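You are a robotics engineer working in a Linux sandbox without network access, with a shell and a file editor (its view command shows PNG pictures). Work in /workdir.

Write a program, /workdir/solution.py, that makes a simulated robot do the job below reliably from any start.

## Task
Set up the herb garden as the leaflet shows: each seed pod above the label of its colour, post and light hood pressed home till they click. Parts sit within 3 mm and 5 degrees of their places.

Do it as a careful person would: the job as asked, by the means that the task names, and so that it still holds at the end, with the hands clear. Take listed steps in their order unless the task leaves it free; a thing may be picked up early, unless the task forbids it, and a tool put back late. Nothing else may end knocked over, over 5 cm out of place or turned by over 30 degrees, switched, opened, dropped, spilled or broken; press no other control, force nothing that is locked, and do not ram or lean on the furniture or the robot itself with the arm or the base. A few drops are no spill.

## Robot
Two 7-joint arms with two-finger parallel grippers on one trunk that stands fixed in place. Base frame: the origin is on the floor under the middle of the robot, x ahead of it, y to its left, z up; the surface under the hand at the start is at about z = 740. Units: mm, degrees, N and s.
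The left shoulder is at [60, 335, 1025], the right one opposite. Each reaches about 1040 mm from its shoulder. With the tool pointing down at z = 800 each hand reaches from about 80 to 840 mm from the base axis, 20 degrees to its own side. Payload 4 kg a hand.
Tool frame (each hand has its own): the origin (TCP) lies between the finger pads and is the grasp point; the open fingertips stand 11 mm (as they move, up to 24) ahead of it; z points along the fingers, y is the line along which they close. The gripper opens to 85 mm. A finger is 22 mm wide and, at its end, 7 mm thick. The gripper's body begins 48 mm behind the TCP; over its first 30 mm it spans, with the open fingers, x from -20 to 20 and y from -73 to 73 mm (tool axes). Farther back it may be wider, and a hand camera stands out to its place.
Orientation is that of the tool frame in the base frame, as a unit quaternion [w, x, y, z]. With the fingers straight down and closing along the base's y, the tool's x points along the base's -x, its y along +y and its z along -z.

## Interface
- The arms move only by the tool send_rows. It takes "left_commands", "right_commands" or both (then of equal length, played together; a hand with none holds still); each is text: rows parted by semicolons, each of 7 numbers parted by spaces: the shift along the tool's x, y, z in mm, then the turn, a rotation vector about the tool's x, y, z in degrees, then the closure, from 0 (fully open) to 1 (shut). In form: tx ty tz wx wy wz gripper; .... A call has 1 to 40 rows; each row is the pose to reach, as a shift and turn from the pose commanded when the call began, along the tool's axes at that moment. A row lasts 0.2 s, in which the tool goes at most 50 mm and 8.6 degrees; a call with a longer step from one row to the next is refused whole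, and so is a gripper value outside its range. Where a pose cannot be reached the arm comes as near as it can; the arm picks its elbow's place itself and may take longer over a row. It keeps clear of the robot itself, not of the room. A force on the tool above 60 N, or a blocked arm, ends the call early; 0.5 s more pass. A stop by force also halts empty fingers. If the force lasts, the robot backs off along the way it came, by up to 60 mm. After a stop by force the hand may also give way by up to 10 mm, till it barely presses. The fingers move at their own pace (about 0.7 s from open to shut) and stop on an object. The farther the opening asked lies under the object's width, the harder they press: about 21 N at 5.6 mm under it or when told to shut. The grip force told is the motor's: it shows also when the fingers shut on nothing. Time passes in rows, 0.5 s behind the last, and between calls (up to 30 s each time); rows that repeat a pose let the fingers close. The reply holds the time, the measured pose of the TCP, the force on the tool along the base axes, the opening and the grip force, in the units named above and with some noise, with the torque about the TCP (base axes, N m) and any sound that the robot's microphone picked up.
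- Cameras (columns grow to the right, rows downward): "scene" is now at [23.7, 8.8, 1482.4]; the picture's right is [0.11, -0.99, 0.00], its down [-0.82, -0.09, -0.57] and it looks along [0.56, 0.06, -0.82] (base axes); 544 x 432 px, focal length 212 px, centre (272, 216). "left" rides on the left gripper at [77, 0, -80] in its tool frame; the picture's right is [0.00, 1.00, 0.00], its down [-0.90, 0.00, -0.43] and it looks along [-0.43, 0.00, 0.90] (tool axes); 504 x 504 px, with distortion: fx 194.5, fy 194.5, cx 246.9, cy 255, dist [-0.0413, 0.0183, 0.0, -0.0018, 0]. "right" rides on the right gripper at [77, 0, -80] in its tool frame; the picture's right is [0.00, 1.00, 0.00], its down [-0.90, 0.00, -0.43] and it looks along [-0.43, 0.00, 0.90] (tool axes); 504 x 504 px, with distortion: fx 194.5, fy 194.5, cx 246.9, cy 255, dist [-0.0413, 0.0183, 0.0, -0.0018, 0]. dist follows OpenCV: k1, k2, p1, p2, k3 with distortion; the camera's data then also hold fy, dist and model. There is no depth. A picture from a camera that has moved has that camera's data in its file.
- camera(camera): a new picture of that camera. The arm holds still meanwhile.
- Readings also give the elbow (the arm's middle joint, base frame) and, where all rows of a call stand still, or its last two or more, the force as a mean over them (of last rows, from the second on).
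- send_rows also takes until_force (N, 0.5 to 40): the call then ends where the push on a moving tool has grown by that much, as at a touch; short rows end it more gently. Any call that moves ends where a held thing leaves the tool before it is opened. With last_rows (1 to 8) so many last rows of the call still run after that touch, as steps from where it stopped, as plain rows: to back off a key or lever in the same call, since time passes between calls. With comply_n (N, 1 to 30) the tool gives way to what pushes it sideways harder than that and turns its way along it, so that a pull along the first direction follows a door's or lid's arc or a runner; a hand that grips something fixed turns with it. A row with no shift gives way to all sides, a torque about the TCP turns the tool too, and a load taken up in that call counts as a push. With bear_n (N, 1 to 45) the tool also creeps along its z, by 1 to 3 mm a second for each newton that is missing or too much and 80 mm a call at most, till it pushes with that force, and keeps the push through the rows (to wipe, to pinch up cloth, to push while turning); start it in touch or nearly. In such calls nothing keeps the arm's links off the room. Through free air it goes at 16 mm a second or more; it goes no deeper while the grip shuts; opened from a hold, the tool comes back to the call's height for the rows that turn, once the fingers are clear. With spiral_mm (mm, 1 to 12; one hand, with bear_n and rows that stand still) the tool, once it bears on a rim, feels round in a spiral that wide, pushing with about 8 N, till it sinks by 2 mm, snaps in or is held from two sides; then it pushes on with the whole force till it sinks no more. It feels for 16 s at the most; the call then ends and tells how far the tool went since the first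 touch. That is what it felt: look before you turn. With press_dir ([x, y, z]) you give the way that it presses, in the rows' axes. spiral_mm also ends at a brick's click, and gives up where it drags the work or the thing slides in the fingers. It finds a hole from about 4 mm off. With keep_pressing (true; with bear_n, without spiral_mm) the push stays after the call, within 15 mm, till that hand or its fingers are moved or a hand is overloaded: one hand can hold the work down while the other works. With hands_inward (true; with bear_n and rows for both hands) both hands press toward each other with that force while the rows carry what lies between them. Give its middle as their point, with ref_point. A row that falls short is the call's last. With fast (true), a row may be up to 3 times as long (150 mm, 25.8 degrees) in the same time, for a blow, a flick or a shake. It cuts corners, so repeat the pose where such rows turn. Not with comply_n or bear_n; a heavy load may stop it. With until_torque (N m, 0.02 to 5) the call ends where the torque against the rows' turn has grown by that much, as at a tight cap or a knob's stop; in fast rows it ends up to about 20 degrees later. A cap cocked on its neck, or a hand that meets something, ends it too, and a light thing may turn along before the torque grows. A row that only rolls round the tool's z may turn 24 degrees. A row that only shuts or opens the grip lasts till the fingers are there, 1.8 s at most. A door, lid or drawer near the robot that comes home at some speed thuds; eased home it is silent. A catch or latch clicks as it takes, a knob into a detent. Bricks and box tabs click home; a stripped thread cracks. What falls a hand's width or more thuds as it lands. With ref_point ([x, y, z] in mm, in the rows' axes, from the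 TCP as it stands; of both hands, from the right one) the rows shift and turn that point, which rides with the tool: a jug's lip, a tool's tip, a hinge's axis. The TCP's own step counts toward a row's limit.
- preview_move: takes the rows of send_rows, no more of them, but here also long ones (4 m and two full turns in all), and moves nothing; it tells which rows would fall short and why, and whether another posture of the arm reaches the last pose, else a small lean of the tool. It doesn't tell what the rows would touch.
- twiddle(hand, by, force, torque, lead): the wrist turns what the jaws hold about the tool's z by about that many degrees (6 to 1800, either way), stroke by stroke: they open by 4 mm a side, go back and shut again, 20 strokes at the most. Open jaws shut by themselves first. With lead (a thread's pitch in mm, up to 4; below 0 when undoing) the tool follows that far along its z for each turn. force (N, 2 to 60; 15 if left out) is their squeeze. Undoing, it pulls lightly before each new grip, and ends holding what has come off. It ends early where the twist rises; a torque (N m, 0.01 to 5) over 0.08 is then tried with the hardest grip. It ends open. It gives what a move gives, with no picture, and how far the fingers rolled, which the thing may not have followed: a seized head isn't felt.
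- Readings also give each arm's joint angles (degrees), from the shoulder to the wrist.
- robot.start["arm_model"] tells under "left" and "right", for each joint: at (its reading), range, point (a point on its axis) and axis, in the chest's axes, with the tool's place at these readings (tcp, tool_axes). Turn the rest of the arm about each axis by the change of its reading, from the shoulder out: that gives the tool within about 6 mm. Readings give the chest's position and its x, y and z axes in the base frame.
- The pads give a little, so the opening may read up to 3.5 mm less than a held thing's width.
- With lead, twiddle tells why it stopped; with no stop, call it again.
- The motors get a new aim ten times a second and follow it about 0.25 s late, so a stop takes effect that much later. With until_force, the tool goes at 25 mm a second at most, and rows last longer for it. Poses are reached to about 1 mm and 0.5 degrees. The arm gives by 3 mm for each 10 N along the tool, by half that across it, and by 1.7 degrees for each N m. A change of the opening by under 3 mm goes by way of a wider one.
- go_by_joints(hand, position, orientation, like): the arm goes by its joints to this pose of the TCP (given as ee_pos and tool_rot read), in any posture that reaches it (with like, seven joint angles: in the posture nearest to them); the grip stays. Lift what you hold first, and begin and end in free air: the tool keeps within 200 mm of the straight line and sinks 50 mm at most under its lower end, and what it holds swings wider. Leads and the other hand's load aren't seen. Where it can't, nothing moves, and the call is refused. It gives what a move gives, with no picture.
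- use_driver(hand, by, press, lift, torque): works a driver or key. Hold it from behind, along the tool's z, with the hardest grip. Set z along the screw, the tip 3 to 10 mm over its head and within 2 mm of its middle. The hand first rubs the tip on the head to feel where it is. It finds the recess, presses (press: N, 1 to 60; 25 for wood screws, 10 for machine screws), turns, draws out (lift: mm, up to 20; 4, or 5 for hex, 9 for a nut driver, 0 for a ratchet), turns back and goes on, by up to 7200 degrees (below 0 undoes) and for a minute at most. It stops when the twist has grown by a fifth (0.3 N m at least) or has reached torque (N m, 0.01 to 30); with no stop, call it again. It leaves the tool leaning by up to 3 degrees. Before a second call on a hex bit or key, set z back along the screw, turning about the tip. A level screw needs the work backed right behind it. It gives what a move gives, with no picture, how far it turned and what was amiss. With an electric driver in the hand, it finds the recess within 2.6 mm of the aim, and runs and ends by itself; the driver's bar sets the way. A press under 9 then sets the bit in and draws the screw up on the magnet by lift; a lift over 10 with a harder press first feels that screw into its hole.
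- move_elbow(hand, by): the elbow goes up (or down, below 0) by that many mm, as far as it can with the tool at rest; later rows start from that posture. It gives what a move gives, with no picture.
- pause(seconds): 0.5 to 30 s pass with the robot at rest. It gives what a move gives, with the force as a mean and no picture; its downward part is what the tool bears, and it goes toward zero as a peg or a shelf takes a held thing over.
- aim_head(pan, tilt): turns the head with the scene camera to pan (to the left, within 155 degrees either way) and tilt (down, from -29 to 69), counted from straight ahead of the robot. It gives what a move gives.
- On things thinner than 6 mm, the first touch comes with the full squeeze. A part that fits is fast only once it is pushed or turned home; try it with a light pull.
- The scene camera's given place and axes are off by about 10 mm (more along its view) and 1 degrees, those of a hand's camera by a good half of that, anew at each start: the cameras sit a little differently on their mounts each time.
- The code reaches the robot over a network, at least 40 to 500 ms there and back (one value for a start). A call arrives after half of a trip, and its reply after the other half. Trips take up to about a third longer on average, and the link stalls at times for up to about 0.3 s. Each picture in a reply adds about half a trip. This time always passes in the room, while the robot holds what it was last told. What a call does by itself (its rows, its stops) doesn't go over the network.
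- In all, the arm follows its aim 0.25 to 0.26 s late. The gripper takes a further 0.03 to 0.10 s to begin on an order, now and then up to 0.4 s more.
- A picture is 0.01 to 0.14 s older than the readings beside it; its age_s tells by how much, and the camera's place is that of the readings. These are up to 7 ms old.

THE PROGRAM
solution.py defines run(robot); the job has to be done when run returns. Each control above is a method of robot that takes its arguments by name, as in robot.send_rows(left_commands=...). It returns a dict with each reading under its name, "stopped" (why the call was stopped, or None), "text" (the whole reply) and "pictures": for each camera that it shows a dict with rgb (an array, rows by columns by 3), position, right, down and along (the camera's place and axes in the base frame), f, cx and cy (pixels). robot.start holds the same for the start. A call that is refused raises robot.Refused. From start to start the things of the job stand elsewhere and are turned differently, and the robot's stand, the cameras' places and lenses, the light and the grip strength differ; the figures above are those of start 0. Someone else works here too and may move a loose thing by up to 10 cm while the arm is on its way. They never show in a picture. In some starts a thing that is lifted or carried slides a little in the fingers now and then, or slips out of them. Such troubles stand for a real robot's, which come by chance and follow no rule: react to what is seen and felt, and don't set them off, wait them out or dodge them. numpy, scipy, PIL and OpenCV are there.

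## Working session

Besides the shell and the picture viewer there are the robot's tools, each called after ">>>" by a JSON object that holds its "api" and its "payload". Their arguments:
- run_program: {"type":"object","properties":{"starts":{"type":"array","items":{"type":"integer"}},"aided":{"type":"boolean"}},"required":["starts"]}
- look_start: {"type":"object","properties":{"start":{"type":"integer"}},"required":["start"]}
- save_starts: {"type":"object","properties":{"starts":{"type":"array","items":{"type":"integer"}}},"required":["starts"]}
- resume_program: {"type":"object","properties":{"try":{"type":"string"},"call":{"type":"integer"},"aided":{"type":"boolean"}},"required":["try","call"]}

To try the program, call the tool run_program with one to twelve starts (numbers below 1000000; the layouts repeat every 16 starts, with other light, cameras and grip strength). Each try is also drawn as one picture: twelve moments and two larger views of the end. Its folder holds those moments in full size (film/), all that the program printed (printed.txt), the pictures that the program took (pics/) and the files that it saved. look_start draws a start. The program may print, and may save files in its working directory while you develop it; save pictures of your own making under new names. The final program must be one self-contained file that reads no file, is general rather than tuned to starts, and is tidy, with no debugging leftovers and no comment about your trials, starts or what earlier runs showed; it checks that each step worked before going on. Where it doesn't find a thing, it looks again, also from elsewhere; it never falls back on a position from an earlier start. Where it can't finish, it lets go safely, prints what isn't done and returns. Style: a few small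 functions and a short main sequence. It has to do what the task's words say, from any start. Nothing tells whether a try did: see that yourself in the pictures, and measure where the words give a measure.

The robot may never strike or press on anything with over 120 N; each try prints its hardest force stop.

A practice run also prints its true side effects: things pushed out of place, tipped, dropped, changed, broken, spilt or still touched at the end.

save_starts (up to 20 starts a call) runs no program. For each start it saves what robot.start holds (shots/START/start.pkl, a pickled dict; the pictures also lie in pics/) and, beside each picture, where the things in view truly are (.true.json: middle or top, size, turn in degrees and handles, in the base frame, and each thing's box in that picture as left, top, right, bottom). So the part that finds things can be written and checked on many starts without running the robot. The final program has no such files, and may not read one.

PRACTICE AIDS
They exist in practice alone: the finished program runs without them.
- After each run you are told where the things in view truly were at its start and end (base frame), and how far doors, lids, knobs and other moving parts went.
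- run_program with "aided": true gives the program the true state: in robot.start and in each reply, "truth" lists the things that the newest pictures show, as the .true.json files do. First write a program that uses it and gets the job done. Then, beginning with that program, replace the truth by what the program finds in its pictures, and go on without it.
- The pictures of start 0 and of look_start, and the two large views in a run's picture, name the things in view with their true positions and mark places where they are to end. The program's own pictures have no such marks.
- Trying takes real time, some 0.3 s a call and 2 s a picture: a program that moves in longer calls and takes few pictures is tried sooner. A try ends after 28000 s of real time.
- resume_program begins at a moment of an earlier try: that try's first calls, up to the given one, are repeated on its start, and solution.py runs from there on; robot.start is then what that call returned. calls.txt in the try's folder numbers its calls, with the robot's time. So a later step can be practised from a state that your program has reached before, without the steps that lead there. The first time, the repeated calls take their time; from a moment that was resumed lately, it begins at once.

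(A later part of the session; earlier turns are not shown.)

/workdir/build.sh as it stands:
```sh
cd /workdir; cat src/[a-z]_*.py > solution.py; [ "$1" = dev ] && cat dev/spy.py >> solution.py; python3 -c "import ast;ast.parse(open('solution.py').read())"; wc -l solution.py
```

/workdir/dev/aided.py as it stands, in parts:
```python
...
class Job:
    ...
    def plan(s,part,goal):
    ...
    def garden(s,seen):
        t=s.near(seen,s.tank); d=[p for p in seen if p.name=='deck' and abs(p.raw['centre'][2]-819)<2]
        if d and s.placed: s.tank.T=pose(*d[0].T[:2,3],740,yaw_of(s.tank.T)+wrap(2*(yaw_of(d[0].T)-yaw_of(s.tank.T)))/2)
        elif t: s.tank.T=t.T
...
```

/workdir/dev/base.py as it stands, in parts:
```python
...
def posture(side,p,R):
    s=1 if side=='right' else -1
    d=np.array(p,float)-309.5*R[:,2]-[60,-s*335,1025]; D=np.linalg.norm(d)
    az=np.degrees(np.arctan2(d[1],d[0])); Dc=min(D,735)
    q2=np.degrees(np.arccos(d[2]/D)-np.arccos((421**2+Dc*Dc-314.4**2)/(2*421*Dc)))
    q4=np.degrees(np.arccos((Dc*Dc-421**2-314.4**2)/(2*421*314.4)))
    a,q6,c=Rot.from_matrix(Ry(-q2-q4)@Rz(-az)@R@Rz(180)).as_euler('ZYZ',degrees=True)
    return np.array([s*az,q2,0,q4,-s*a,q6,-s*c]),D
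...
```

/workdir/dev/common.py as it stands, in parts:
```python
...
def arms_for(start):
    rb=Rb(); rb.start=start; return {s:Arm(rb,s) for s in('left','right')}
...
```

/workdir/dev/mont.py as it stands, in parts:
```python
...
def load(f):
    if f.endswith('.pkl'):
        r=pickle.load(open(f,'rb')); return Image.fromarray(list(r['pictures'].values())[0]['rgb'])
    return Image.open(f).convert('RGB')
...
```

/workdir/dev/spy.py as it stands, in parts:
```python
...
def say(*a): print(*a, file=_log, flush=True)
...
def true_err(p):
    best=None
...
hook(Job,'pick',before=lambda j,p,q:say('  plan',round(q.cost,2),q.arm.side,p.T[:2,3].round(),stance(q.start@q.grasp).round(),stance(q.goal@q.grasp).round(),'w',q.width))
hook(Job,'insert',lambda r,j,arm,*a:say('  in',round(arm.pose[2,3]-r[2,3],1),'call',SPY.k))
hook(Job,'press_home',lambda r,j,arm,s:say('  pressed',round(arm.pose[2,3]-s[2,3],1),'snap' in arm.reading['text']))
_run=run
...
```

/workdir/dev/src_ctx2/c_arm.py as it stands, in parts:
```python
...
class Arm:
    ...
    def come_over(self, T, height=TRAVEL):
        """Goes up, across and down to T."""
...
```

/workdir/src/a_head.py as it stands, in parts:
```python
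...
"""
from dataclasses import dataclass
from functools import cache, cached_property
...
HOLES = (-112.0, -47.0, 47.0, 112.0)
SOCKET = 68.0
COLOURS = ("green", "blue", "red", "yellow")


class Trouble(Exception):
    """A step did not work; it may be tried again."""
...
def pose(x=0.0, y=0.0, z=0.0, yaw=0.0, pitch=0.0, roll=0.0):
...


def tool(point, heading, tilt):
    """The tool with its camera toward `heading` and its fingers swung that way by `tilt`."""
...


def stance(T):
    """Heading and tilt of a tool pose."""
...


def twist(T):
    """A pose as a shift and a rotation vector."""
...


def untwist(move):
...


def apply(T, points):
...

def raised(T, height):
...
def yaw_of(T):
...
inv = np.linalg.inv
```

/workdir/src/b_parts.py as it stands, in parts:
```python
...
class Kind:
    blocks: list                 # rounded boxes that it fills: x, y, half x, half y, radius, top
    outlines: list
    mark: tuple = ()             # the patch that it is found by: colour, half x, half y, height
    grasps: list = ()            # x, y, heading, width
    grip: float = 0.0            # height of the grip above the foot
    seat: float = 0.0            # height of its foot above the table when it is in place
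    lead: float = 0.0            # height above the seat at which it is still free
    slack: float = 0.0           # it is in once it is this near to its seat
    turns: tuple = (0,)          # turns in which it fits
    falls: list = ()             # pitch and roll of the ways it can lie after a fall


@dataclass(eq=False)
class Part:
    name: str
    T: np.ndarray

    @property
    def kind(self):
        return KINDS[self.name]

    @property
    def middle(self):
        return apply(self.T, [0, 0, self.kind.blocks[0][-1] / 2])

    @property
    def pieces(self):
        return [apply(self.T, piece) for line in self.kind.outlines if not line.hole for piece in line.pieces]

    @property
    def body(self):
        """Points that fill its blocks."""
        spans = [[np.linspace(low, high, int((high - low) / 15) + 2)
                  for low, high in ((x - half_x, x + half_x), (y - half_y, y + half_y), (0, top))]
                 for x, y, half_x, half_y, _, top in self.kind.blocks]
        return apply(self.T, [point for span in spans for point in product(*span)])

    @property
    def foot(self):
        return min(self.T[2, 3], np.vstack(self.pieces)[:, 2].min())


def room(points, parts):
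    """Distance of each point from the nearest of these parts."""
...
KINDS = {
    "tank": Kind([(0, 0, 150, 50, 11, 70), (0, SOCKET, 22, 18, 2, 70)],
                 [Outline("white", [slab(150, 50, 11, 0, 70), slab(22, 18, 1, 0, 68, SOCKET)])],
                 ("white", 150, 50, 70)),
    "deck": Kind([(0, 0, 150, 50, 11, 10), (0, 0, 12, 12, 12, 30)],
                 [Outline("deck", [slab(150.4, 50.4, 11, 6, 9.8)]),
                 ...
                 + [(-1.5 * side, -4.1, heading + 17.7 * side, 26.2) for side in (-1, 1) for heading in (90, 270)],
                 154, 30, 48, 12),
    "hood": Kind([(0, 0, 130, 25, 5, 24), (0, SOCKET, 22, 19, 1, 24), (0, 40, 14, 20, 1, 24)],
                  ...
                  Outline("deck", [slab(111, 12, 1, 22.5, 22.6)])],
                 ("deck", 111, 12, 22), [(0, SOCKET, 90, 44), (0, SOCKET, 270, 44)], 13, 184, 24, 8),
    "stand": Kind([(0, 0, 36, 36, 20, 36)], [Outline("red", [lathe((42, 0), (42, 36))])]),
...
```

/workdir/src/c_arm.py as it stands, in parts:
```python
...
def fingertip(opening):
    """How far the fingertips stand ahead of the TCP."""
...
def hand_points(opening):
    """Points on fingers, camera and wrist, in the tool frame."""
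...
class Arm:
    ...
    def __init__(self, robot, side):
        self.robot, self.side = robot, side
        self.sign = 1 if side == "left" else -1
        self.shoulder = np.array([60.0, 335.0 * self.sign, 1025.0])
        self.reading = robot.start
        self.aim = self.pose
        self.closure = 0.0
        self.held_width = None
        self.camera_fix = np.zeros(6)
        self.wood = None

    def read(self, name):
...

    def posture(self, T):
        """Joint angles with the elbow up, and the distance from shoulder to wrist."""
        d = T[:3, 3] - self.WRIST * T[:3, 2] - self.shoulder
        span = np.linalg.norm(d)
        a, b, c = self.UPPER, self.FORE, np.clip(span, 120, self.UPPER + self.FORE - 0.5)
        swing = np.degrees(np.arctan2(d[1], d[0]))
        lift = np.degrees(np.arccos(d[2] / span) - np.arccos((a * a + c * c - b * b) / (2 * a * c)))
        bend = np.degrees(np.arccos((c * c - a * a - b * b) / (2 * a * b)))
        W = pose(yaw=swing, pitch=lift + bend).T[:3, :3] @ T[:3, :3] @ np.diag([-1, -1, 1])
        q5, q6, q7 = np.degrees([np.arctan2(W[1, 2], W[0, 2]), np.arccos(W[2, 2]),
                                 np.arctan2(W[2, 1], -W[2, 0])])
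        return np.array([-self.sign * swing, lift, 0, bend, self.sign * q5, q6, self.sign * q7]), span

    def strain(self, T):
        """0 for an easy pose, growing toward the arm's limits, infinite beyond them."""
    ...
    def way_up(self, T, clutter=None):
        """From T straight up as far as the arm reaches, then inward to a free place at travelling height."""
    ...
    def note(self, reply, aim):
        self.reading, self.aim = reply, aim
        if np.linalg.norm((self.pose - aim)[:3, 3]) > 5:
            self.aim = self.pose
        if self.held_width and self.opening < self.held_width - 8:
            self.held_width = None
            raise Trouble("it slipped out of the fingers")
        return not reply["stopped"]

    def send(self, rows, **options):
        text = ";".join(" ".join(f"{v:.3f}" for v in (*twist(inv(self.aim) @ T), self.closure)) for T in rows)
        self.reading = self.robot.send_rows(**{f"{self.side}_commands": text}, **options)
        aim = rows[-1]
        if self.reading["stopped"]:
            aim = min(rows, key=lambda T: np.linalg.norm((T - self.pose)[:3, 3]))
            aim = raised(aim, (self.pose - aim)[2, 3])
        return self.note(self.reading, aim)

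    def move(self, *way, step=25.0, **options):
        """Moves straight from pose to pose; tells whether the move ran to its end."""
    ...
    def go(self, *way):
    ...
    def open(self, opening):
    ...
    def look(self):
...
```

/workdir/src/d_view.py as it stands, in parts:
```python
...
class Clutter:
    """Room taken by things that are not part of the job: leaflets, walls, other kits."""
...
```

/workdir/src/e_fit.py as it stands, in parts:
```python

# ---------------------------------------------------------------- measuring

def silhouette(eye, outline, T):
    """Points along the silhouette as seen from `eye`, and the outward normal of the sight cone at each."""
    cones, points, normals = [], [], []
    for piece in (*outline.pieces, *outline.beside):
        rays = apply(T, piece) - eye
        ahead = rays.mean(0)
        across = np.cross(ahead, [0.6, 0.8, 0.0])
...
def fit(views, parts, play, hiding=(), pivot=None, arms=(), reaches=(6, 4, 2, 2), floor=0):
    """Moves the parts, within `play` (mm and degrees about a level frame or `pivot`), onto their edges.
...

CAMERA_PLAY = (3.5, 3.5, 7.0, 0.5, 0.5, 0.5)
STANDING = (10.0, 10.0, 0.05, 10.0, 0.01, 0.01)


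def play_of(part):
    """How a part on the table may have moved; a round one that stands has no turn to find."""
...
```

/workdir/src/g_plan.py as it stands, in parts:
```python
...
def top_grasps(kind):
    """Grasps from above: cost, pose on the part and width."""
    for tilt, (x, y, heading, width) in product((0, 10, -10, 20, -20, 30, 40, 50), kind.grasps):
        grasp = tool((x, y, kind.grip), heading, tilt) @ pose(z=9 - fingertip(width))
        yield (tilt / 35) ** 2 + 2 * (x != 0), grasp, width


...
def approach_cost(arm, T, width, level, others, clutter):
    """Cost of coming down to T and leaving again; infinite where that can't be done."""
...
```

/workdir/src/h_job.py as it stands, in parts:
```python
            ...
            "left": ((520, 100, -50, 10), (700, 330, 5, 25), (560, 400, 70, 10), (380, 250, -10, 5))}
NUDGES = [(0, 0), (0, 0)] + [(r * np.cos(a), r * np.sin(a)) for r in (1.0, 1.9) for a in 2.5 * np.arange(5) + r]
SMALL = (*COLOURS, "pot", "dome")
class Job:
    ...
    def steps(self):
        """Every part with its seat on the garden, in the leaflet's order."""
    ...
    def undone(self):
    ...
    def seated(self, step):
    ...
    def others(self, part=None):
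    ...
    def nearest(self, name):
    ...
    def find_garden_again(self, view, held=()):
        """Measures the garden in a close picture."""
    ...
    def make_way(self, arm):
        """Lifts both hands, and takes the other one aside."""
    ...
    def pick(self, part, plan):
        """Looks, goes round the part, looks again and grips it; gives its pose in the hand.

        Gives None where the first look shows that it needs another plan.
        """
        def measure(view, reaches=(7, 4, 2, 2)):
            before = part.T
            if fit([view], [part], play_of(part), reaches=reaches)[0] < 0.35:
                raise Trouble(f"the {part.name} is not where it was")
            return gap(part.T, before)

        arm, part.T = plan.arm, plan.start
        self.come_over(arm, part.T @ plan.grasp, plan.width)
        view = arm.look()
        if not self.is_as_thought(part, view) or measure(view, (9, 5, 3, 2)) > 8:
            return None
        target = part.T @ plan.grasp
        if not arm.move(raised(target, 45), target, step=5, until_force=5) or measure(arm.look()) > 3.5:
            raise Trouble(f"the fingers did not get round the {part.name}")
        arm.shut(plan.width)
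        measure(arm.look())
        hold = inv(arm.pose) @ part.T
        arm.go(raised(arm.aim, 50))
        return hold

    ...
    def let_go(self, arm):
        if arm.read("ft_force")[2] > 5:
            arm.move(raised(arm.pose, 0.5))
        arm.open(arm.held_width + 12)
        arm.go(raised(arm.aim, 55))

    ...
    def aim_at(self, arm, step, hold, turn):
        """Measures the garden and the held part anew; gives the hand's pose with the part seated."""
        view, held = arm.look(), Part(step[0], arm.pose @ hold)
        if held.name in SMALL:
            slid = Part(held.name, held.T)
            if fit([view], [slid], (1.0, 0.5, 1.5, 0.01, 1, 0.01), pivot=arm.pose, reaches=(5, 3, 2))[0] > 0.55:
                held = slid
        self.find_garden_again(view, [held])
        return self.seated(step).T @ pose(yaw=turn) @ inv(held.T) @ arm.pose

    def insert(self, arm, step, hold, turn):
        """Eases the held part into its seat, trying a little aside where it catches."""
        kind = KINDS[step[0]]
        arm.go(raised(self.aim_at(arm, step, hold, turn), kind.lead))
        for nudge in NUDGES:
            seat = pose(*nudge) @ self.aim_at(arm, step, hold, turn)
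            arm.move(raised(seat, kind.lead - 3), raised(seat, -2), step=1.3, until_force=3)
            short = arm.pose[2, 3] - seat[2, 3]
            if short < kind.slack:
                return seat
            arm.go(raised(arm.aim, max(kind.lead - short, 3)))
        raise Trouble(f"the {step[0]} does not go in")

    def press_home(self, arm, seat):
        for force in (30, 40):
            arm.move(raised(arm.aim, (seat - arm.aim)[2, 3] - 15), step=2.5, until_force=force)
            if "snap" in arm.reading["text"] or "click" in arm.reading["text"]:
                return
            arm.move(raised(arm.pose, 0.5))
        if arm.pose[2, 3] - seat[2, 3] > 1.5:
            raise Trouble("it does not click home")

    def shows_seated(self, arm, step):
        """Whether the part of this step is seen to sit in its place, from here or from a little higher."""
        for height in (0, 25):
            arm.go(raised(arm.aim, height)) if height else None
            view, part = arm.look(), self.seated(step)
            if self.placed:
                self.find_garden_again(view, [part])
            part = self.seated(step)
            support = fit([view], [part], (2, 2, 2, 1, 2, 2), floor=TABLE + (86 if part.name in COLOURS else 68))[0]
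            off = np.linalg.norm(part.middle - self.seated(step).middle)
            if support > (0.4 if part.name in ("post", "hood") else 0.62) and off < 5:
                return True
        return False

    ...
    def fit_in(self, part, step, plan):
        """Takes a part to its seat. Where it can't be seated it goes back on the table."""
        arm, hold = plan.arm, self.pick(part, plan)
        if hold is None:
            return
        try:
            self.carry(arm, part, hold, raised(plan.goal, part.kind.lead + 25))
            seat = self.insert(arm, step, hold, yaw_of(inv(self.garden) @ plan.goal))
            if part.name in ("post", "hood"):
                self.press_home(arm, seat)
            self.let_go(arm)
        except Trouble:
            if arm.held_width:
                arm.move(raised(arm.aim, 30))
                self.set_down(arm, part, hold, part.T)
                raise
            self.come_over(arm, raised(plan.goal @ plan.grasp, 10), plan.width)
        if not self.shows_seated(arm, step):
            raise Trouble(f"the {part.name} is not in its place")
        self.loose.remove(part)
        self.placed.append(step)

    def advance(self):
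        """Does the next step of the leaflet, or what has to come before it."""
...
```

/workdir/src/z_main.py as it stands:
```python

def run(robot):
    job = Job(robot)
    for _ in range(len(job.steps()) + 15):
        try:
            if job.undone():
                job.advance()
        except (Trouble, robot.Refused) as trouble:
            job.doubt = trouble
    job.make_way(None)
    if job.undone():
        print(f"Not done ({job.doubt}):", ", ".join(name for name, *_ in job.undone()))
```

```bash
cd /workdir/dev; cat >> sv.py <<'E'
def saved_job(s):
    g,loose,stand,taken,field,cal=pickle.load(open(f'/workdir/dev/job{s}.pkl','rb'))
    arms=arms_for(pickle.load(open(f'/workdir/shots/{s}/start.pkl','rb')))
    j=Job.__new__(Job); j.arms=[arms['right'],arms['left']]; j.garden=g; j.labels=COLOURS; j.stand=Part('stand',stand); j.loose=[Part(*p) for p in loose]; j.placed=[]
    j.clutter=Clutter.__new__(Clutter); j.clutter.taken,j.clutter.field=taken,field
    return j
E
(python3 sv.py 0 > o0.txt & python3 sv.py 1 > o1.txt; wait); cat o0.txt o1.txt; cat > t21.py <<'E'
from sv import *
j=saved_job(3); p=j.nearest('hood'); j.placed=j.steps()[:-1]; j.loose=[p]; print(p.T[:2,3],yaw_of(p.T),j.garden[:2,3],yaw_of(j.garden))
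a=j.arms[1]
for c,G,w in top_grasps(p.kind):
    T=p.T@G; Q=j.seated(j.undone()[0]).T@G
    knee, top = (a.way_up(T, j.clutter) * 2)[:2]
    print(stance(T),approach_cost(a,T,w,740,j.others(p),j.clutter),np.array([a.strain(x) for x in (T,raised(T,50),knee,top)]),a.posture(T)[1].round(),apply(T,hand_points(w))[:,2].min().round(1),[int(j.clutter.room(apply(x,hand_points(w+12))).min()) for x in(T,knee,top)],'|',stance(Q),approach_cost(a,Q,w,740,[],j.clutter),a.posture(Q)[0])
E
python3 t21.py
```

```text
2 [(1.7, 'tank'), (1.7, 'yellow'), (2.1, 'hood')] False ('left', array([ 357., -133.,  940.]), array([-105.,    0.]), array([   7., -187.,  280.])) 29
4 [(1.6, 'blue'), (1.7, 'post'), (2.0, 'dome')] False ('left', array([311., -19., 940.]), array([-150.,   -0.]), array([  10., -186.,  280.])) 28
8 [(1.7, 'pot'), (1.8, 'post'), (1.9, 'dome')] True  28
10 [(1.6, 'green'), (1.6, 'yellow'), (2.0, 'dome')] True  28
12 [(1.1, 'blue'), (1.2, 'green'), (1.8, 'post')] True  27
24 [(1.6, 'pot'), (1.6, 'pot'), (1.7, 'post')] True  26
32 [(1.1, 'deck'), (1.1, 'pot'), (1.8, 'hood')] True  24
34 [(1.1, 'dome'), (1.5, 'tank'), (1.7, 'dome')] False ('left', array([ 358., -133.,  940.]), array([-105.,    0.]), array([   7., -187.,  280.])) 28
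36 [(1.7, 'hood'), (1.8, 'post'), (1.9, 'blue')] False ('left', array([310., -19., 940.]), array([-150.,   -0.]), array([  10., -186.,  280.])) 31
38 [(1.8, 'dome'), (2.0, 'red'), (2.5, 'hood')] True  23
42 [(0.8, 'pot'), (0.9, 'pot'), (1.2, 'post')] True  23
1 [(1.5, 'red'), (1.6, 'pot'), (2.1, 'dome')] True  28
3 [(2.4, 'post'), (2.5, 'deck'), (2.6, 'hood')] True  28
15 [(1.7, 'tank'), (1.8, 'deck'), (1.8, 'dome')] True  28
17 [(1.3, 'dome'), (1.3, 'red'), (1.7, 'dome')] True  28
19 [(2.3, 'blue'), (2.4, 'red'), (2.5, 'hood')] True  28
23 [(1.1, 'blue'), (1.1, 'green'), (1.2, 'hood')] True  26
37 [(2.2, 'pot'), (2.3, 'dome'), (2.3, 'pot')] True  24
41 [(2.1, 'hood'), (2.2, 'dome'), (2.2, 'dome')] True  29
43 [(0.9, 'dome'), (1.1, 'hood'), (1.8, 'post')] True  30
[784.9 519. ] -22.65369531592079 [418.5 125.3] 5.688828625740365
[67.3 -0. ] inf [inf inf inf 0.5] 792.0 744.5 [-5, -5, 40] | [95.7 -0. ] 0.3907524394397177 [  22.    15.8    0.   106.9    0.    57.3 -117.7]
[-112.7    0. ] inf [inf inf inf 1.1] 792.0 744.5 [49, 49, 91] | [-84.3  -0. ] 0.0971244308485559 [ 22.   15.8   0.  106.9  -0.   57.3  62.3]
[67.3 10. ] inf [inf inf inf 0.3] 756.0 742.7 [11, 11, 44] | [95.7 10. ] 0.5778380611670371 [  29.    19.7    0.   102.3    9.1   64.1 -129.1]
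[-112.7   10. ] inf [inf inf inf 1.1] 830.0 742.7 [-6, -6, 53] | [-84.3  10. ] 0.14966267020582857 [ 14.   13.5   0.  111.2 -11.9  52.4  77.4]
[ 67.3 -10. ] inf [inf inf inf 0.5] 830.0 742.7 [-14, -14, 37] | [ 95.7 -10. ] 0.27667407779825737 [  14.    13.5    0.   111.2  -11.9   52.4 -102.6]
[-112.7  -10. ] inf [inf inf inf 0.8] 756.0 742.7 [60, 60, 93] | [-84.3 -10. ] 0.06924963674801504 [ 29.   19.7   0.  102.3   9.1  64.1  50.9]
[67.3 20. ] inf [0.7 0.9 0.7 0.5] 724.0 741.2 [27, 27, 45] | [95.7 20. ] 0.7613245457135581 [  34.8   24.6    0.    97.5   15.9   71.8 -137.3]
[-112.7   20. ] inf [inf inf inf 1.9] 867.0 741.2 [-17, -17, 15] | [-84.3  20. ] 0.22650737485559158 [  5.4  13.1   0.  115.1 -25.7  50.7  95.2]
[ 67.3 -20. ] inf [inf inf inf 1.2] 867.0 741.2 [-18, -18, 15] | [ 95.7 -20. ] 0.2049258593900422 [  5.4  13.1   0.  115.1 -25.7  50.7 -84.8]
[-112.7  -20. ] inf [1.1 1.2 1.1 0.9] 724.0 741.2 [65, 65, 84] | [-84.3 -20. ] 0.051744217349743174 [34.8 24.6  0.  97.5 15.9 71.8 42.7]
[67.3 30. ] inf [0.1 0.2 0.6 0.4] 696.0 740.1 [45, 45, 54] | [95.7 30. ] 0.9151253929355532 [  39.5   30.4    0.    92.7   21.    79.9 -143.1]
[-112.7   30. ] inf [inf inf inf inf] 904.0 740.1 [-17, -17, -2] | [-84.3  30. ] 0.34113902894791964 [ -3.2  14.8   0.  118.5 -39.   52.5 113.4]
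[67.3 40. ] inf [0.2 0.2 0.3 0.1] 674.0 739.4 [61, 61, 73] | [95.7 40. ] 1.0342676609097883 [  43.1   36.6    0.    87.9   25.1   87.9 -147.1]
[-112.7   40. ] inf [inf inf inf inf] 940.0 739.4 [-17, -17, -6] | [-84.3  40. ] 0.591403758337824 [-11.   18.6   0.  121.1 -49.8  57.  129.8]
[67.3 50. ] inf [0.3 0.3 0.2 0.2] 659.0 739.1 [46, 46, 55] | [95.7 50. ] 1.1751995492943665 [  45.9   43.2    0.    83.4   28.6   95.7 -149.9]
[-112.7   50. ] inf [inf inf inf inf] 973.0 739.1 [-21, -21, -2] | [-84.3  50. ] 0.9258209079444766 [-17.7  24.3   0.  122.9 -57.3  63.  143.5]
```

```bash
cd /workdir; python3 - <<'E'
def sub(p,*pairs):
    s=open(p).read()
    for a,b in pairs:
        assert s.count(a)==1,(p,a,s.count(a))
        s=s.replace(a,b)
    open(p,'w').write(s)
open('dev/ed.py','w').write('''def sub(p,*pairs):
    p='/workdir/'+p; s=open(p).read()
    for a,b in pairs:
        assert s.count(a)==1,(p,a,s.count(a))
        s=s.replace(a,b)
    open(p,'w').write(s)
''')
sub('src/b_parts.py',
("    falls: list = ()             # pitch and roll of the ways it can lie after a fall\n","    falls: list = ()             # pitch and roll of the ways it can lie after a fall\n    clicks: bool = False         # it is gripped on flat sides and pressed home\n"),
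("154, 30, 48, 12),","154, 30, 49, 12, clicks=True),"),
("13, 184, 24, 8),","13, 184, 25, 8, clicks=True),"))
sub('src/c_arm.py',
("        self.held_width = None\n        self.camera_fix","        self.held_width = None\n        self.clicked = False\n        self.camera_fix"),
('''    def posture(self, T):''','''    @property
    def give(self):
        """How far the load on the tool keeps it above its aim."""
        return 0.3 * self.read("ft_force")[2]

    def posture(self, T):'''),
('''        if np.linalg.norm((self.pose - aim)[:3, 3]) > 5:
            self.aim = self.pose
''','''        self.clicked |= any(sound in reply["text"] for sound in ("snap", "click"))
        if np.linalg.norm((self.pose - raised(aim, self.give))[:3, 3]) > 5:
            self.aim = raised(self.pose, -self.give)
'''),
("aim = raised(aim, (self.pose - aim)[2, 3])","aim = raised(aim, (self.pose - aim)[2, 3] - self.give)"))
sub('src/g_plan.py',
('''        grasp = tool((x, y, kind.grip), heading, tilt) @ pose(z=9 - fingertip(width))
''','''        height = max(kind.grip, 12 + abs(tilt) / 6)
        grasp = tool((x, y, height), heading, tilt) @ pose(z=9 - fingertip(width))
'''))
sub('src/h_job.py',
("for r in (1.0, 1.9) for a in 2.5 * np.arange(5) + r]","for r in (1.0, 1.9) for a in 2.5 * np.arange(5) + r]"),
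('''        measure(arm.look())
        hold = inv(arm.pose) @ part.T
''','''        if part.kind.clicks:     # the pads have squared it and set it between them
            hold = inv(plan.grasp @ untwist(twist(inv(part.T @ plan.grasp) @ arm.pose) * [1, 0, 1, 0, 1, 0]))
        else:
            measure(arm.look())
            hold = inv(arm.pose) @ part.T
'''),
('''        if arm.read("ft_force")[2] > 5:
            arm.move(raised(arm.pose, 0.5))
''','''        if arm.give > 1.2:
            arm.move(raised(arm.aim, arm.give))
'''),
('''        view, held = arm.look(), Part(step[0], arm.pose @ hold)
        if held.name in SMALL:
            slid = Part(held.name, held.T)
            if fit([view], [slid], (1.0, 0.5, 1.5, 0.01, 1, 0.01), pivot=arm.pose, reaches=(5, 3, 2))[0] > 0.55:
                held = slid
        self.find_garden_again(view, [held])
''','''        held = Part(step[0], arm.pose @ hold)
        if held.name != "hood":  # which hides the garden
            view, slid = arm.look(), Part(held.name, held.T)
            if held.name in SMALL and fit([view], [slid], IN_HAND, pivot=arm.pose, reaches=(5, 3, 2))[0] > 0.55:
                held = slid
            self.find_garden_again(view, [held])
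'''),
('''        for nudge in NUDGES:
            seat = pose(*nudge) @ self.aim_at(arm, step, hold, turn)
            arm.move(raised(seat, kind.lead - 3), raised(seat, -2), step=1.3, until_force=3)
''','''        force, pace, search = (15, 2.0, 1.7) if kind.clicks else (3, 1.3, 1.0)
        arm.clicked = False
        for nudge in search * np.array(NUDGES):
            seat = pose(*nudge) @ self.aim_at(arm, step, hold, turn)
            arm.move(raised(seat, kind.lead - 3), raised(seat, -1 - 0.4 * force), step=pace, until_force=force)
'''),
("arm.go(raised(arm.aim, max(kind.lead - short, 3)))","arm.go(raised(arm.aim, arm.give + max(kind.lead - short, 3)))"),
('''        for force in (30, 40):
            arm.move(raised(arm.aim, (seat - arm.aim)[2, 3] - 15), step=2.5, until_force=force)
            if "snap" in arm.reading["text"] or "click" in arm.reading["text"]:
                return
            arm.move(raised(arm.pose, 0.5))
        if arm.pose[2, 3] - seat[2, 3] > 1.5:
            raise Trouble("it does not click home")
''','''        """Presses harder where no click has come yet."""
        if not arm.clicked:
            arm.move(raised(arm.aim, (seat - arm.aim)[2, 3] - 10), step=2, until_force=20)
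        if not arm.clicked and (arm.give < 2 or arm.pose[2, 3] - seat[2, 3] > 1.5):
            raise Trouble("it does not click home")
'''),
('''if support > (0.4 if part.name in ("post", "hood") else 0.62) and off < 5:''','''if support > (0.4 if part.kind.clicks else 0.6) and off < 6:'''),
('''        arm, hold = plan.arm, self.pick(part, plan)
        if hold is None:
            return
''','''        arm = plan.arm
        if part.name == "hood":
            self.come_over(arm, plan.goal @ plan.grasp, plan.width)
            self.find_garden_again(arm.look())
        if (hold := self.pick(part, plan)) is None:
            return
'''),
('''if part.name in ("post", "hood"):
                self.press''','''if part.kind.clicks:
                self.press'''))
sub('src/e_fit.py',
('''CAMERA_PLAY = (3.5, 3.5, 7.0, 0.5, 0.5, 0.5)
STANDING = (10.0, 10.0, 0.05, 10.0, 0.01, 0.01)


''',''),
('''# ---------------------------------------------------------------- measuring
''','''# ---------------------------------------------------------------- measuring

# How far a thing may be from where it is thought to be: x, y, z (mm), yaw, pitch, roll (degrees).
CAMERA_PLAY = (3.5, 3.5, 7.0, 0.5, 0.5, 0.5)
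STANDING = (10.0, 10.0, 0.05, 10.0, 0.01, 0.01)
IN_HAND = (1.0, 0.5, 1.5, 0.01, 1.0, 0.01)

'''))
open('src/z_main.py','w').write('''

def run(robot):
    job, tries = Job(robot), Counter()
    while job.undone() and tries[len(job.placed)] < TRIES:
        tries[len(job.placed)] += 1
        try:
            job.advance()
        except (Trouble, robot.Refused) as trouble:
            job.doubt = trouble
    job.make_way(None)
    if job.undone():
        print(f"Not done ({job.doubt}):", ", ".join(name for name, *_ in job.undone()))
''')
sub('src/a_head.py',("from dataclasses","from collections import Counter\nfrom dataclasses"),('''SOCKET = 68.0
''','''SOCKET = 68.0
TRIES = 9                # for each step
'''))
sub('dev/spy.py',("'snap' in arm.reading['text']))","arm.clicked))\nTRIES=4\nhook(Job,'aim_at',lambda r,j,arm,st,hold,t:KINDS[st[0]].clicks and st[0]=='post' and say('   held',true_err(Part(st[0],arm.pose@hold))))"),
("say('  in',round(arm.pose[2,3]-r[2,3],1),'call',SPY.k))","say('  in',round(arm.pose[2,3]-r[2,3],1),'n',SPY.aims-1,'call',SPY.k),before=lambda *a:setattr(SPY,'aims',0))\nhook(Job,'aim_at',before=lambda *a:setattr(SPY,'aims',SPY.aims+1))"))
E
sh build.sh dev; cat > dev/sum.sh <<'E'
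for d in "$@"; do echo "== $d"; grep -E "^STEP|^!|^END|  in |pressed" $d/log.txt | sed -E "s/STEP \('([a-z]+)'.*call ([0-9]+)/|\1@\2/; s/  in (-?[0-9.]+) n ([0-9]+).*/\1x\2/; s/TROUBLE advance //" | tr '\n' ' '; echo; grep -v '^$' $d/printed.txt | tail -4 | cut -c1-200; done
E
grep -h "click\|snap" runs/013*/spy.txt | grep -v "heard: snap" | head -3; python3 - <<'E'
import pickle
r=pickle.load(open('/workdir/runs/013_start53/c256.pkl','rb')); print(r['readings']['text'][:1500])
E
```

```text
1134 solution.py
t: 472.2
left_ee_pos: [329.9, 400.0, 1030.3]
left_tool_rot: [0.001, 1.0, 0.002, 0.0]
left_ft_force: [0.1, 0.4, -0.2]
left_torque: [-0.03, 0.03, 0.03]
left_grip_width: 53.8
left_grip_force: 0.1
left_joint angles: [-9.4, -2.5, 5.2, 112.0, 0.2, 70.5, 14.4]
left_elbow: [42.9, 330.5, 1446.6]
right_ee_pos: [622.8, -8.4, 988.4]
right_tool_rot: [-0.062, 0.712, 0.696, 0.064]
right_ft_force: [-0.5, 0.1, -0.2]
right_torque: [-0.04, -0.03, -0.02]
right_grip_width: 18.1
right_grip_force: 42.5
right_joint angles: [23.8, 47.2, -4.1, 46.3, -6.1, 81.8, 62.9]
right_elbow: [344.2, -209.4, 1311.5]
right joints allow a turn about the tool's z of: [250.0, -120.0]
chest position: [0.0, -0.1, 1024.6]
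chest axes: [[1.0, 0.0, 0.0], [0.0, 1.0, 0.0], [0.0, 0.0, 1.0]]
head pan, tilt: [8.6, 52.4]
```

```bash
cd /workdir; python3 - <<'E'
import sys; sys.path.insert(0,'dev'); from ed import sub
sub('src/c_arm.py',('''sound in reply["text"] for''','''sound in reply["text"].partition("heard")[2] for'''))
E
sh build.sh dev; cd dev; python3 t21.py | cut -c1-60 | head -12; cd ..
```

```text
1134 solution.py
[784.9 519. ] -22.65369531592079 [418.5 125.3] 5.68882862574
[67.3 -0. ] inf [inf inf inf 0.5] 792.0 744.5 [-5, -5, 40] |
[-112.7    0. ] inf [inf inf inf 1.1] 792.0 744.5 [49, 49, 9
[67.3 10. ] inf [inf inf inf 0.3] 757.0 743.4 [11, 11, 44] |
[-112.7   10. ] inf [inf inf inf 1.1] 830.0 743.4 [-6, -6, 5
[ 67.3 -10. ] inf [inf inf inf 0.5] 830.0 743.4 [-14, -14, 3
[-112.7  -10. ] inf [inf inf inf 0.8] 757.0 743.4 [60, 60, 9
[67.3 20. ] 0.895225917070259 [0.7 0.9 0.7 0.5] 724.0 743.6 
[-112.7   20. ] inf [inf inf inf 1.9] 867.0 743.6 [-17, -17,
[ 67.3 -20. ] inf [inf inf inf 1.2] 867.0 743.6 [-18, -18, 1
[-112.7  -20. ] 1.2586496156244404 [1.1 1.3 1.1 0.9] 724.0 7
[67.3 30. ] 0.6457511587547953 [0.1 0.2 0.6 0.4] 696.0 744.1
```

>>> {"api": "run_program", "payload": {"starts": [64,65,66,67,70,71,73,75], "aided": true}}

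```text
start 64: the program ran to its end; ended at 696 s after 288 calls; force stops 0; side effects: none; picture: runs/017_start64/film.png
truly, at the start (base frame, mm): herb garden tank middle [566.0, 18.0, 775.0], turned -83.0 degrees; planting deck middle [723.0, 0.0, 755.0], turned -90.0 degrees; net pot middle [606.0, 248.0, 759.0], turned 130.0 degrees; green seed pod middle [716.0, 293.0, 763.0], turned -85.0 degrees; sprouting dome middle [366.0, -112.0, 758.0], turned 14.0 degrees; net pot middle [358.0, 116.0, 759.0], turned 19.0 degrees; blue seed pod middle [757.0, 237.0, 763.0], turned -105.0 degrees; sprouting dome middle [594.0, -346.0, 758.0], turned -40.0 degrees; net pot middle [411.0, 230.0, 759.0], turned -99.0 degrees; red seed pod middle [661.0, 321.0, 763.0], turned 111.0 degrees; sprouting dome middle [445.0, -265.0, 758.0], turned 16.0 degrees; net pot middle [432.0, 62.0, 759.0], turned -163.0 degrees; yellow seed pod middle [486.0, 230.0, 763.0], turned -112.0 degrees; sprouting dome middle [818.0, -247.0, 758.0], turned -49.0 degrees; lamp post middle [662.0, -238.0, 831.0], turned -112.0 degrees; grow light hood middle [623.0, 449.0, 752.0], turned 16.0 degrees
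truly, at the end (base frame, mm): herb garden tank middle [566.0, 18.0, 775.0], turned -83.0 degrees; planting deck middle [549.0, 15.0, 819.0], turned -83.0 degrees; net pot middle [555.0, -31.0, 806.0], turned 118.0 degrees; green seed pod middle [535.0, 125.0, 814.0], turned -109.0 degrees; sprouting dome middle [350.0, -81.0, 758.0], turned -110.0 degrees; net pot middle [544.0, 62.0, 806.0], turned 8.0 degrees; blue seed pod middle [545.0, 61.0, 814.0], turned -170.0 degrees; sprouting dome middle [594.0, -346.0, 758.0], turned -40.0 degrees; net pot middle [562.0, -96.0, 806.0], turned -120.0 degrees; red seed pod middle [555.0, -31.0, 814.0], turned 90.0 degrees; sprouting dome middle [445.0, -265.0, 758.0], turned 16.0 degrees; net pot middle [535.0, 126.0, 806.0], turned -171.0 degrees; yellow seed pod middle [561.0, -96.0, 814.0], turned -88.0 degrees; sprouting dome middle [818.0, -247.0, 758.0], turned -49.0 degrees; lamp post middle [662.0, -238.0, 831.0], turned -112.0 degrees; grow light hood middle [623.0, 449.0, 752.0], turned 16.0 degrees
Not done (the dome can't be gripped where it is): dome, dome, dome, dome, post, hood

start 65: the program ran to its end; ended at 599 s after 304 calls; force stops 0; side effects: none; picture: runs/017_start65/film.png
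truly, at the start (base frame, mm): herb garden tank middle [466.0, 40.0, 775.0], turned -1.0 degrees; planting deck middle [773.0, 50.0, 755.0], turned -90.0 degrees; net pot middle [837.0, 417.0, 759.0], turned -178.0 degrees; green seed pod middle [952.0, 389.0, 763.0], turned 78.0 degrees; sprouting dome middle [616.0, -78.0, 758.0], turned 171.0 degrees; net pot middle [640.0, 274.0, 759.0], turned 63.0 degrees; blue seed pod middle [589.0, 156.0, 763.0], turned -5.0 degrees; sprouting dome middle [399.0, -220.0, 758.0], turned -71.0 degrees; net pot middle [487.0, 258.0, 759.0], turned 88.0 degrees; red seed pod middle [741.0, 326.0, 763.0], turned 162.0 degrees; sprouting dome middle [515.0, -77.0, 758.0], turned -151.0 degrees; net pot middle [660.0, 378.0, 759.0], turned -80.0 degrees; yellow seed pod middle [661.0, 132.0, 763.0], turned -11.0 degrees; sprouting dome middle [567.0, -237.0, 758.0], turned 153.0 degrees; lamp post middle [689.0, -159.0, 831.0], turned -82.0 degrees; grow light hood middle [655.0, 491.0, 752.0], turned 5.0 degrees
truly, at the end (base frame, mm): herb garden tank middle [466.0, 41.0, 775.0], turned -1.0 degrees; planting deck middle [466.0, 23.0, 819.0], turned 179.0 degrees; green seed pod middle [354.0, 25.0, 814.0], turned 107.0 degrees; net pot middle [354.0, 25.0, 806.0], turned 69.0 degrees; sprouting dome middle [354.0, 25.0, 836.0], turned -89.0 degrees; lamp post middle [467.0, 91.0, 855.0], turned -1.0 degrees; grow light hood middle [466.0, 54.0, 936.0], turned -1.0 degrees; pan support middle [618.0, -435.0, 765.0], turned 80.0 degrees; large burner crown middle [583.0, -565.0, 750.0], turned -55.0 degrees

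start 66: the program ran to its end; ended at 599 s after 283 calls; force stops 0; side effects: none; picture: runs/017_start66/film.png
truly, at the start (base frame, mm): herb garden tank middle [403.0, -12.0, 775.0], turned -20.0 degrees; planting deck middle [723.0, 0.0, 755.0], turned -90.0 degrees; net pot middle [562.0, 155.0, 759.0], turned -65.0 degrees; green seed pod middle [622.0, 206.0, 763.0], turned -109.0 degrees; sprouting dome middle [719.0, -355.0, 758.0], turned 119.0 degrees; net pot middle [777.0, 295.0, 759.0], turned 70.0 degrees; blue seed pod middle [699.0, 212.0, 763.0], turned 135.0 degrees; sprouting dome middle [518.0, -172.0, 758.0], turned 11.0 degrees; net pot middle [415.0, 146.0, 759.0], turned -177.0 degrees; red seed pod middle [696.0, 267.0, 763.0], turned 74.0 degrees; sprouting dome middle [482.0, -287.0, 758.0], turned -50.0 degrees; net pot middle [579.0, 277.0, 759.0], turned -62.0 degrees; yellow seed pod middle [362.0, 266.0, 763.0], turned -53.0 degrees; sprouting dome middle [601.0, -300.0, 758.0], turned -72.0 degrees; lamp post middle [695.0, -203.0, 831.0], turned -97.0 degrees; grow light hood middle [562.0, 496.0, 752.0], turned 37.0 degrees
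truly, at the end (base frame, mm): herb garden tank middle [401.0, -14.0, 775.0], turned -20.0 degrees; planting deck middle [394.0, -31.0, 819.0], turned -20.0 degrees; net pot middle [350.0, -15.0, 806.0], turned -84.0 degrees; green seed pod middle [289.0, 9.0, 814.0], turned -118.0 degrees; sprouting dome middle [498.0, -70.0, 836.0], turned 143.0 degrees; net pot middle [499.0, -70.0, 806.0], turned 52.0 degrees; blue seed pod middle [349.0, -15.0, 814.0], turned 143.0 degrees; sprouting dome middle [289.0, 9.0, 836.0], turned 47.0 degrees; net pot middle [289.0, 8.0, 806.0], turned 175.0 degrees; red seed pod middle [438.0, -47.0, 814.0], turned 52.0 degrees; sprouting dome middle [349.0, -15.0, 836.0], turned -54.0 degrees; net pot middle [438.0, -47.0, 806.0], turned -83.0 degrees; yellow seed pod middle [499.0, -71.0, 814.0], turned -46.0 degrees; sprouting dome middle [437.0, -48.0, 836.0], turned -60.0 degrees; lamp post middle [419.0, 33.0, 855.0], turned -21.0 degrees; grow light hood middle [406.0, -2.0, 936.0], turned -20.0 degrees

start 67: the program ran to its end; ended at 507 s after 232 calls; force stops 0; side effects: none; picture: runs/017_start67/film.png
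truly, at the start (base frame, mm): herb garden tank middle [416.0, 145.0, 775.0], turned 6.0 degrees; planting deck middle [661.0, -3.0, 755.0], turned -97.0 degrees; net pot middle [584.0, 363.0, 759.0], turned 156.0 degrees; green seed pod middle [744.0, 302.0, 763.0], turned 42.0 degrees; sprouting dome middle [774.0, -214.0, 758.0], turned -25.0 degrees; net pot middle [367.0, 352.0, 759.0], turned 152.0 degrees; blue seed pod middle [823.0, 354.0, 763.0], turned -115.0 degrees; sprouting dome middle [571.0, -202.0, 758.0], turned 172.0 degrees; net pot middle [429.0, 280.0, 759.0], turned 59.0 degrees; red seed pod middle [735.0, 413.0, 763.0], turned -104.0 degrees; sprouting dome middle [533.0, 0.0, 758.0], turned 132.0 degrees; net pot middle [733.0, 226.0, 759.0], turned 159.0 degrees; yellow seed pod middle [556.0, 426.0, 763.0], turned 138.0 degrees; sprouting dome middle [500.0, -211.0, 758.0], turned -104.0 degrees; lamp post middle [693.0, -215.0, 831.0], turned -97.0 degrees; grow light hood middle [795.0, 549.0, 752.0], turned -23.0 degrees
truly, at the end (base frame, mm): herb garden tank middle [417.0, 145.0, 775.0], turned 6.0 degrees; planting deck middle [419.0, 123.0, 822.0], turned -174.0 degrees; net pot middle [467.0, 127.0, 810.0], turned 156.0 degrees; green seed pod middle [308.0, 113.0, 818.0], turned -42.0 degrees; sprouting dome middle [774.0, -214.0, 758.0], turned -25.0 degrees; net pot middle [373.0, 117.0, 810.0], turned 147.0 degrees; blue seed pod middle [823.0, 354.0, 763.0], turned -115.0 degrees; sprouting dome middle [571.0, -202.0, 758.0], turned 172.0 degrees; net pot middle [308.0, 111.0, 810.0], turned 66.0 degrees; red seed pod middle [735.0, 413.0, 763.0], turned -104.0 degrees; sprouting dome middle [533.0, 0.0, 758.0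], turned 132.0 degrees; net pot middle [530.0, 134.0, 810.0], turned 137.0 degrees; yellow seed pod middle [556.0, 426.0, 763.0], turned 138.0 degrees; sprouting dome middle [500.0, -211.0, 758.0], turned -104.0 degrees; lamp post middle [693.0, -215.0, 831.0], turned -97.0 degrees; grow light hood middle [795.0, 549.0, 752.0], turned -23.0 degrees
Not done (a green is not to be seen): green, blue, red, yellow, dome, dome, dome, dome, post, hood

start 70: the program ran to its end; ended at 586 s after 302 calls; force stops 0; side effects: none; picture: runs/017_start70/film.png
truly, at the start (base frame, mm): herb garden tank middle [568.0, -21.0, 775.0], turned -91.0 degrees; planting deck middle [735.0, 79.0, 755.0], turned -90.0 degrees; net pot middle [807.0, 295.0, 759.0], turned -162.0 degrees; green seed pod middle [552.0, 270.0, 763.0], turned 138.0 degrees; sprouting dome middle [814.0, -330.0, 758.0], turned 118.0 degrees; net pot middle [452.0, 149.0, 759.0], turned -82.0 degrees; blue seed pod middle [551.0, 191.0, 763.0], turned 5.0 degrees; sprouting dome middle [451.0, -197.0, 758.0], turned -177.0 degrees; net pot middle [441.0, 43.0, 759.0], turned -149.0 degrees; red seed pod middle [650.0, 224.0, 763.0], turned 16.0 degrees; sprouting dome middle [393.0, -331.0, 758.0], turned 31.0 degrees; net pot middle [611.0, 353.0, 759.0], turned 64.0 degrees; yellow seed pod middle [681.0, 306.0, 763.0], turned 83.0 degrees; sprouting dome middle [429.0, -110.0, 758.0], turned 128.0 degrees; lamp post middle [654.0, -233.0, 831.0], turned -74.0 degrees; grow light hood middle [603.0, 471.0, 752.0], turned 9.0 degrees
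truly, at the end (base frame, mm): herb garden tank middle [567.0, -20.0, 775.0], turned -91.0 degrees; planting deck middle [549.0, -20.0, 819.0], turned -91.0 degrees; net pot middle [548.0, -131.0, 806.0], turned 138.0 degrees; green seed pod middle [550.0, 92.0, 814.0], turned 108.0 degrees; sprouting dome middle [548.0, -131.0, 836.0], turned 167.0 degrees; net pot middle [550.0, 27.0, 806.0], turned -98.0 degrees; blue seed pod middle [550.0, 28.0, 814.0], turned 4.0 degrees; sprouting dome middle [549.0, 27.0, 836.0], turned 171.0 degrees; net pot middle [551.0, 92.0, 806.0], turned -158.0 degrees; red seed pod middle [549.0, -67.0, 814.0], turned -2.0 degrees; sprouting dome middle [548.0, -66.0, 836.0], turned 48.0 degrees; net pot middle [548.0, -66.0, 806.0], turned 48.0 degrees; yellow seed pod middle [547.0, -131.0, 814.0], turned 53.0 degrees; sprouting dome middle [551.0, 92.0, 836.0], turned 95.0 degrees; lamp post middle [617.0, -20.0, 855.0], turned -91.0 degrees; grow light hood middle [580.0, -20.0, 936.0], turned -91.0 degrees

start 71: the program ran to its end; ended at 579 s after 292 calls; force stops 0; side effects: none; picture: runs/017_start71/film.png
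truly, at the start (base frame, mm): herb garden tank middle [566.0, -50.0, 775.0], turned -90.0 degrees; planting deck middle [710.0, -41.0, 755.0], turned -89.0 degrees; net pot middle [449.0, 131.0, 759.0], turned 169.0 degrees; green seed pod middle [667.0, 168.0, 763.0], turned -52.0 degrees; sprouting dome middle [440.0, -179.0, 758.0], turned -130.0 degrees; net pot middle [742.0, 223.0, 759.0], turned -104.0 degrees; blue seed pod middle [665.0, 281.0, 763.0], turned 116.0 degrees; sprouting dome middle [416.0, -43.0, 758.0], turned -171.0 degrees; net pot middle [388.0, 26.0, 759.0], turned 77.0 degrees; red seed pod middle [759.0, 295.0, 763.0], turned -178.0 degrees; sprouting dome middle [649.0, -341.0, 758.0], turned -145.0 degrees; net pot middle [413.0, 226.0, 759.0], turned -125.0 degrees; yellow seed pod middle [565.0, 282.0, 763.0], turned -27.0 degrees; sprouting dome middle [421.0, -308.0, 758.0], turned 2.0 degrees; lamp post middle [779.0, -306.0, 831.0], turned -77.0 degrees; grow light hood middle [637.0, 400.0, 752.0], turned -8.0 degrees
truly, at the end (base frame, mm): herb garden tank middle [566.0, -50.0, 775.0], turned -90.0 degrees; planting deck middle [547.0, -50.0, 819.0], turned -90.0 degrees; net pot middle [546.0, -3.0, 806.0], turned 158.0 degrees; green seed pod middle [546.0, 62.0, 814.0], turned -69.0 degrees; sprouting dome middle [547.0, -3.0, 836.0], turned 168.0 degrees; net pot middle [546.0, -161.0, 806.0], turned 177.0 degrees; blue seed pod middle [546.0, -2.0, 814.0], turned 88.0 degrees; sprouting dome middle [547.0, 62.0, 836.0], turned 173.0 degrees; net pot middle [546.0, 62.0, 806.0], turned 75.0 degrees; red seed pod middle [546.0, -97.0, 814.0], turned 170.0 degrees; sprouting dome middle [547.0, -162.0, 836.0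], turned -117.0 degrees; net pot middle [547.0, -97.0, 806.0], turned -134.0 degrees; yellow seed pod middle [547.0, -162.0, 814.0], turned -55.0 degrees; sprouting dome middle [546.0, -97.0, 836.0], turned 22.0 degrees; lamp post middle [615.0, -50.0, 855.0], turned -90.0 degrees; grow light hood middle [578.0, -50.0, 936.0], turned -90.0 degrees

start 73: the program ran to its end; ended at 556 s after 278 calls; force stops 0; side effects: none; picture: runs/017_start73/film.png
truly, at the start (base frame, mm): herb garden tank middle [566.0, 0.0, 775.0], turned -90.0 degrees; planting deck middle [717.0, 26.0, 755.0], turned 87.0 degrees; net pot middle [741.0, 285.0, 759.0], turned 115.0 degrees; green seed pod middle [544.0, 239.0, 763.0], turned -69.0 degrees; sprouting dome middle [713.0, -204.0, 758.0], turned 148.0 degrees; net pot middle [668.0, 301.0, 759.0], turned -115.0 degrees; blue seed pod middle [802.0, 241.0, 763.0], turned 41.0 degrees; sprouting dome middle [497.0, -261.0, 758.0], turned -29.0 degrees; net pot middle [426.0, 204.0, 759.0], turned 100.0 degrees; red seed pod middle [400.0, 273.0, 763.0], turned -79.0 degrees; sprouting dome middle [359.0, -17.0, 758.0], turned 128.0 degrees; net pot middle [386.0, 367.0, 759.0], turned 16.0 degrees; yellow seed pod middle [659.0, 230.0, 763.0], turned -163.0 degrees; sprouting dome middle [686.0, -317.0, 758.0], turned -143.0 degrees; lamp post middle [579.0, -313.0, 831.0], turned -89.0 degrees; grow light hood middle [643.0, 446.0, 752.0], turned -20.0 degrees
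truly, at the end (base frame, mm): herb garden tank middle [566.0, 0.0, 775.0], turned -90.0 degrees; planting deck middle [548.0, -1.0, 819.0], turned 90.0 degrees; net pot middle [548.0, -48.0, 806.0], turned 105.0 degrees; green seed pod middle [547.0, 111.0, 814.0], turned -96.0 degrees; sprouting dome middle [548.0, 46.0, 836.0], turned 145.0 degrees; net pot middle [547.0, 46.0, 806.0], turned -127.0 degrees; blue seed pod middle [547.0, 46.0, 814.0], turned -2.0 degrees; sprouting dome middle [548.0, -48.0, 836.0], turned 28.0 degrees; net pot middle [548.0, 110.0, 806.0], turned 105.0 degrees; red seed pod middle [548.0, -48.0, 814.0], turned -94.0 degrees; sprouting dome middle [547.0, 110.0, 836.0], turned 128.0 degrees; net pot middle [548.0, -112.0, 806.0], turned 46.0 degrees; yellow seed pod middle [548.0, -112.0, 814.0], turned 168.0 degrees; sprouting dome middle [548.0, -112.0, 836.0], turned -115.0 degrees; lamp post middle [616.0, 0.0, 855.0], turned -90.0 degrees; grow light hood middle [579.0, 0.0, 936.0], turned -91.0 degrees

start 75: the program ran to its end; ended at 627 s after 279 calls; force stops 0; side effects: none; picture: runs/017_start75/film.png
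truly, at the start (base frame, mm): herb garden tank middle [625.0, 34.0, 775.0], turned -89.0 degrees; planting deck middle [765.0, 26.0, 755.0], turned -89.0 degrees; net pot middle [446.0, 174.0, 759.0], turned -94.0 degrees; green seed pod middle [869.0, 387.0, 763.0], turned 136.0 degrees; sprouting dome middle [688.0, -218.0, 758.0], turned 102.0 degrees; net pot middle [617.0, 339.0, 759.0], turned -66.0 degrees; blue seed pod middle [771.0, 351.0, 763.0], turned -90.0 degrees; sprouting dome middle [480.0, -120.0, 758.0], turned -41.0 degrees; net pot middle [769.0, 291.0, 759.0], turned 87.0 degrees; red seed pod middle [397.0, 396.0, 763.0], turned 34.0 degrees; sprouting dome middle [465.0, 1.0, 758.0], turned 134.0 degrees; net pot middle [461.0, 80.0, 759.0], turned 109.0 degrees; yellow seed pod middle [504.0, 305.0, 763.0], turned -106.0 degrees; sprouting dome middle [392.0, -259.0, 758.0], turned 102.0 degrees; lamp post middle [770.0, -245.0, 831.0], turned -69.0 degrees; grow light hood middle [558.0, 543.0, 752.0], turned -14.0 degrees
truly, at the end (base frame, mm): herb garden tank middle [624.0, 38.0, 775.0], turned -89.0 degrees; planting deck middle [606.0, 38.0, 819.0], turned -89.0 degrees; net pot middle [605.0, 85.0, 806.0], turned -107.0 degrees; green seed pod middle [604.0, 149.0, 814.0], turned 88.0 degrees; sprouting dome middle [607.0, -10.0, 836.0], turned 58.0 degrees; net pot middle [607.0, -73.0, 806.0], turned -99.0 degrees; blue seed pod middle [605.0, 85.0, 814.0], turned -137.0 degrees; sprouting dome middle [605.0, 85.0, 836.0], turned -71.0 degrees; net pot middle [606.0, -9.0, 806.0], turned 45.0 degrees; red seed pod middle [606.0, -10.0, 814.0], turned 64.0 degrees; sprouting dome middle [604.0, 150.0, 836.0], turned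 122.0 degrees; net pot middle [604.0, 149.0, 806.0], turned 125.0 degrees; yellow seed pod middle [608.0, -74.0, 814.0], turned -108.0 degrees; sprouting dome middle [608.0, -74.0, 836.0], turned 132.0 degrees; lamp post middle [673.0, 38.0, 855.0], turned -89.0 degrees; grow light hood middle [636.0, 38.0, 936.0], turned -89.0 degrees
```

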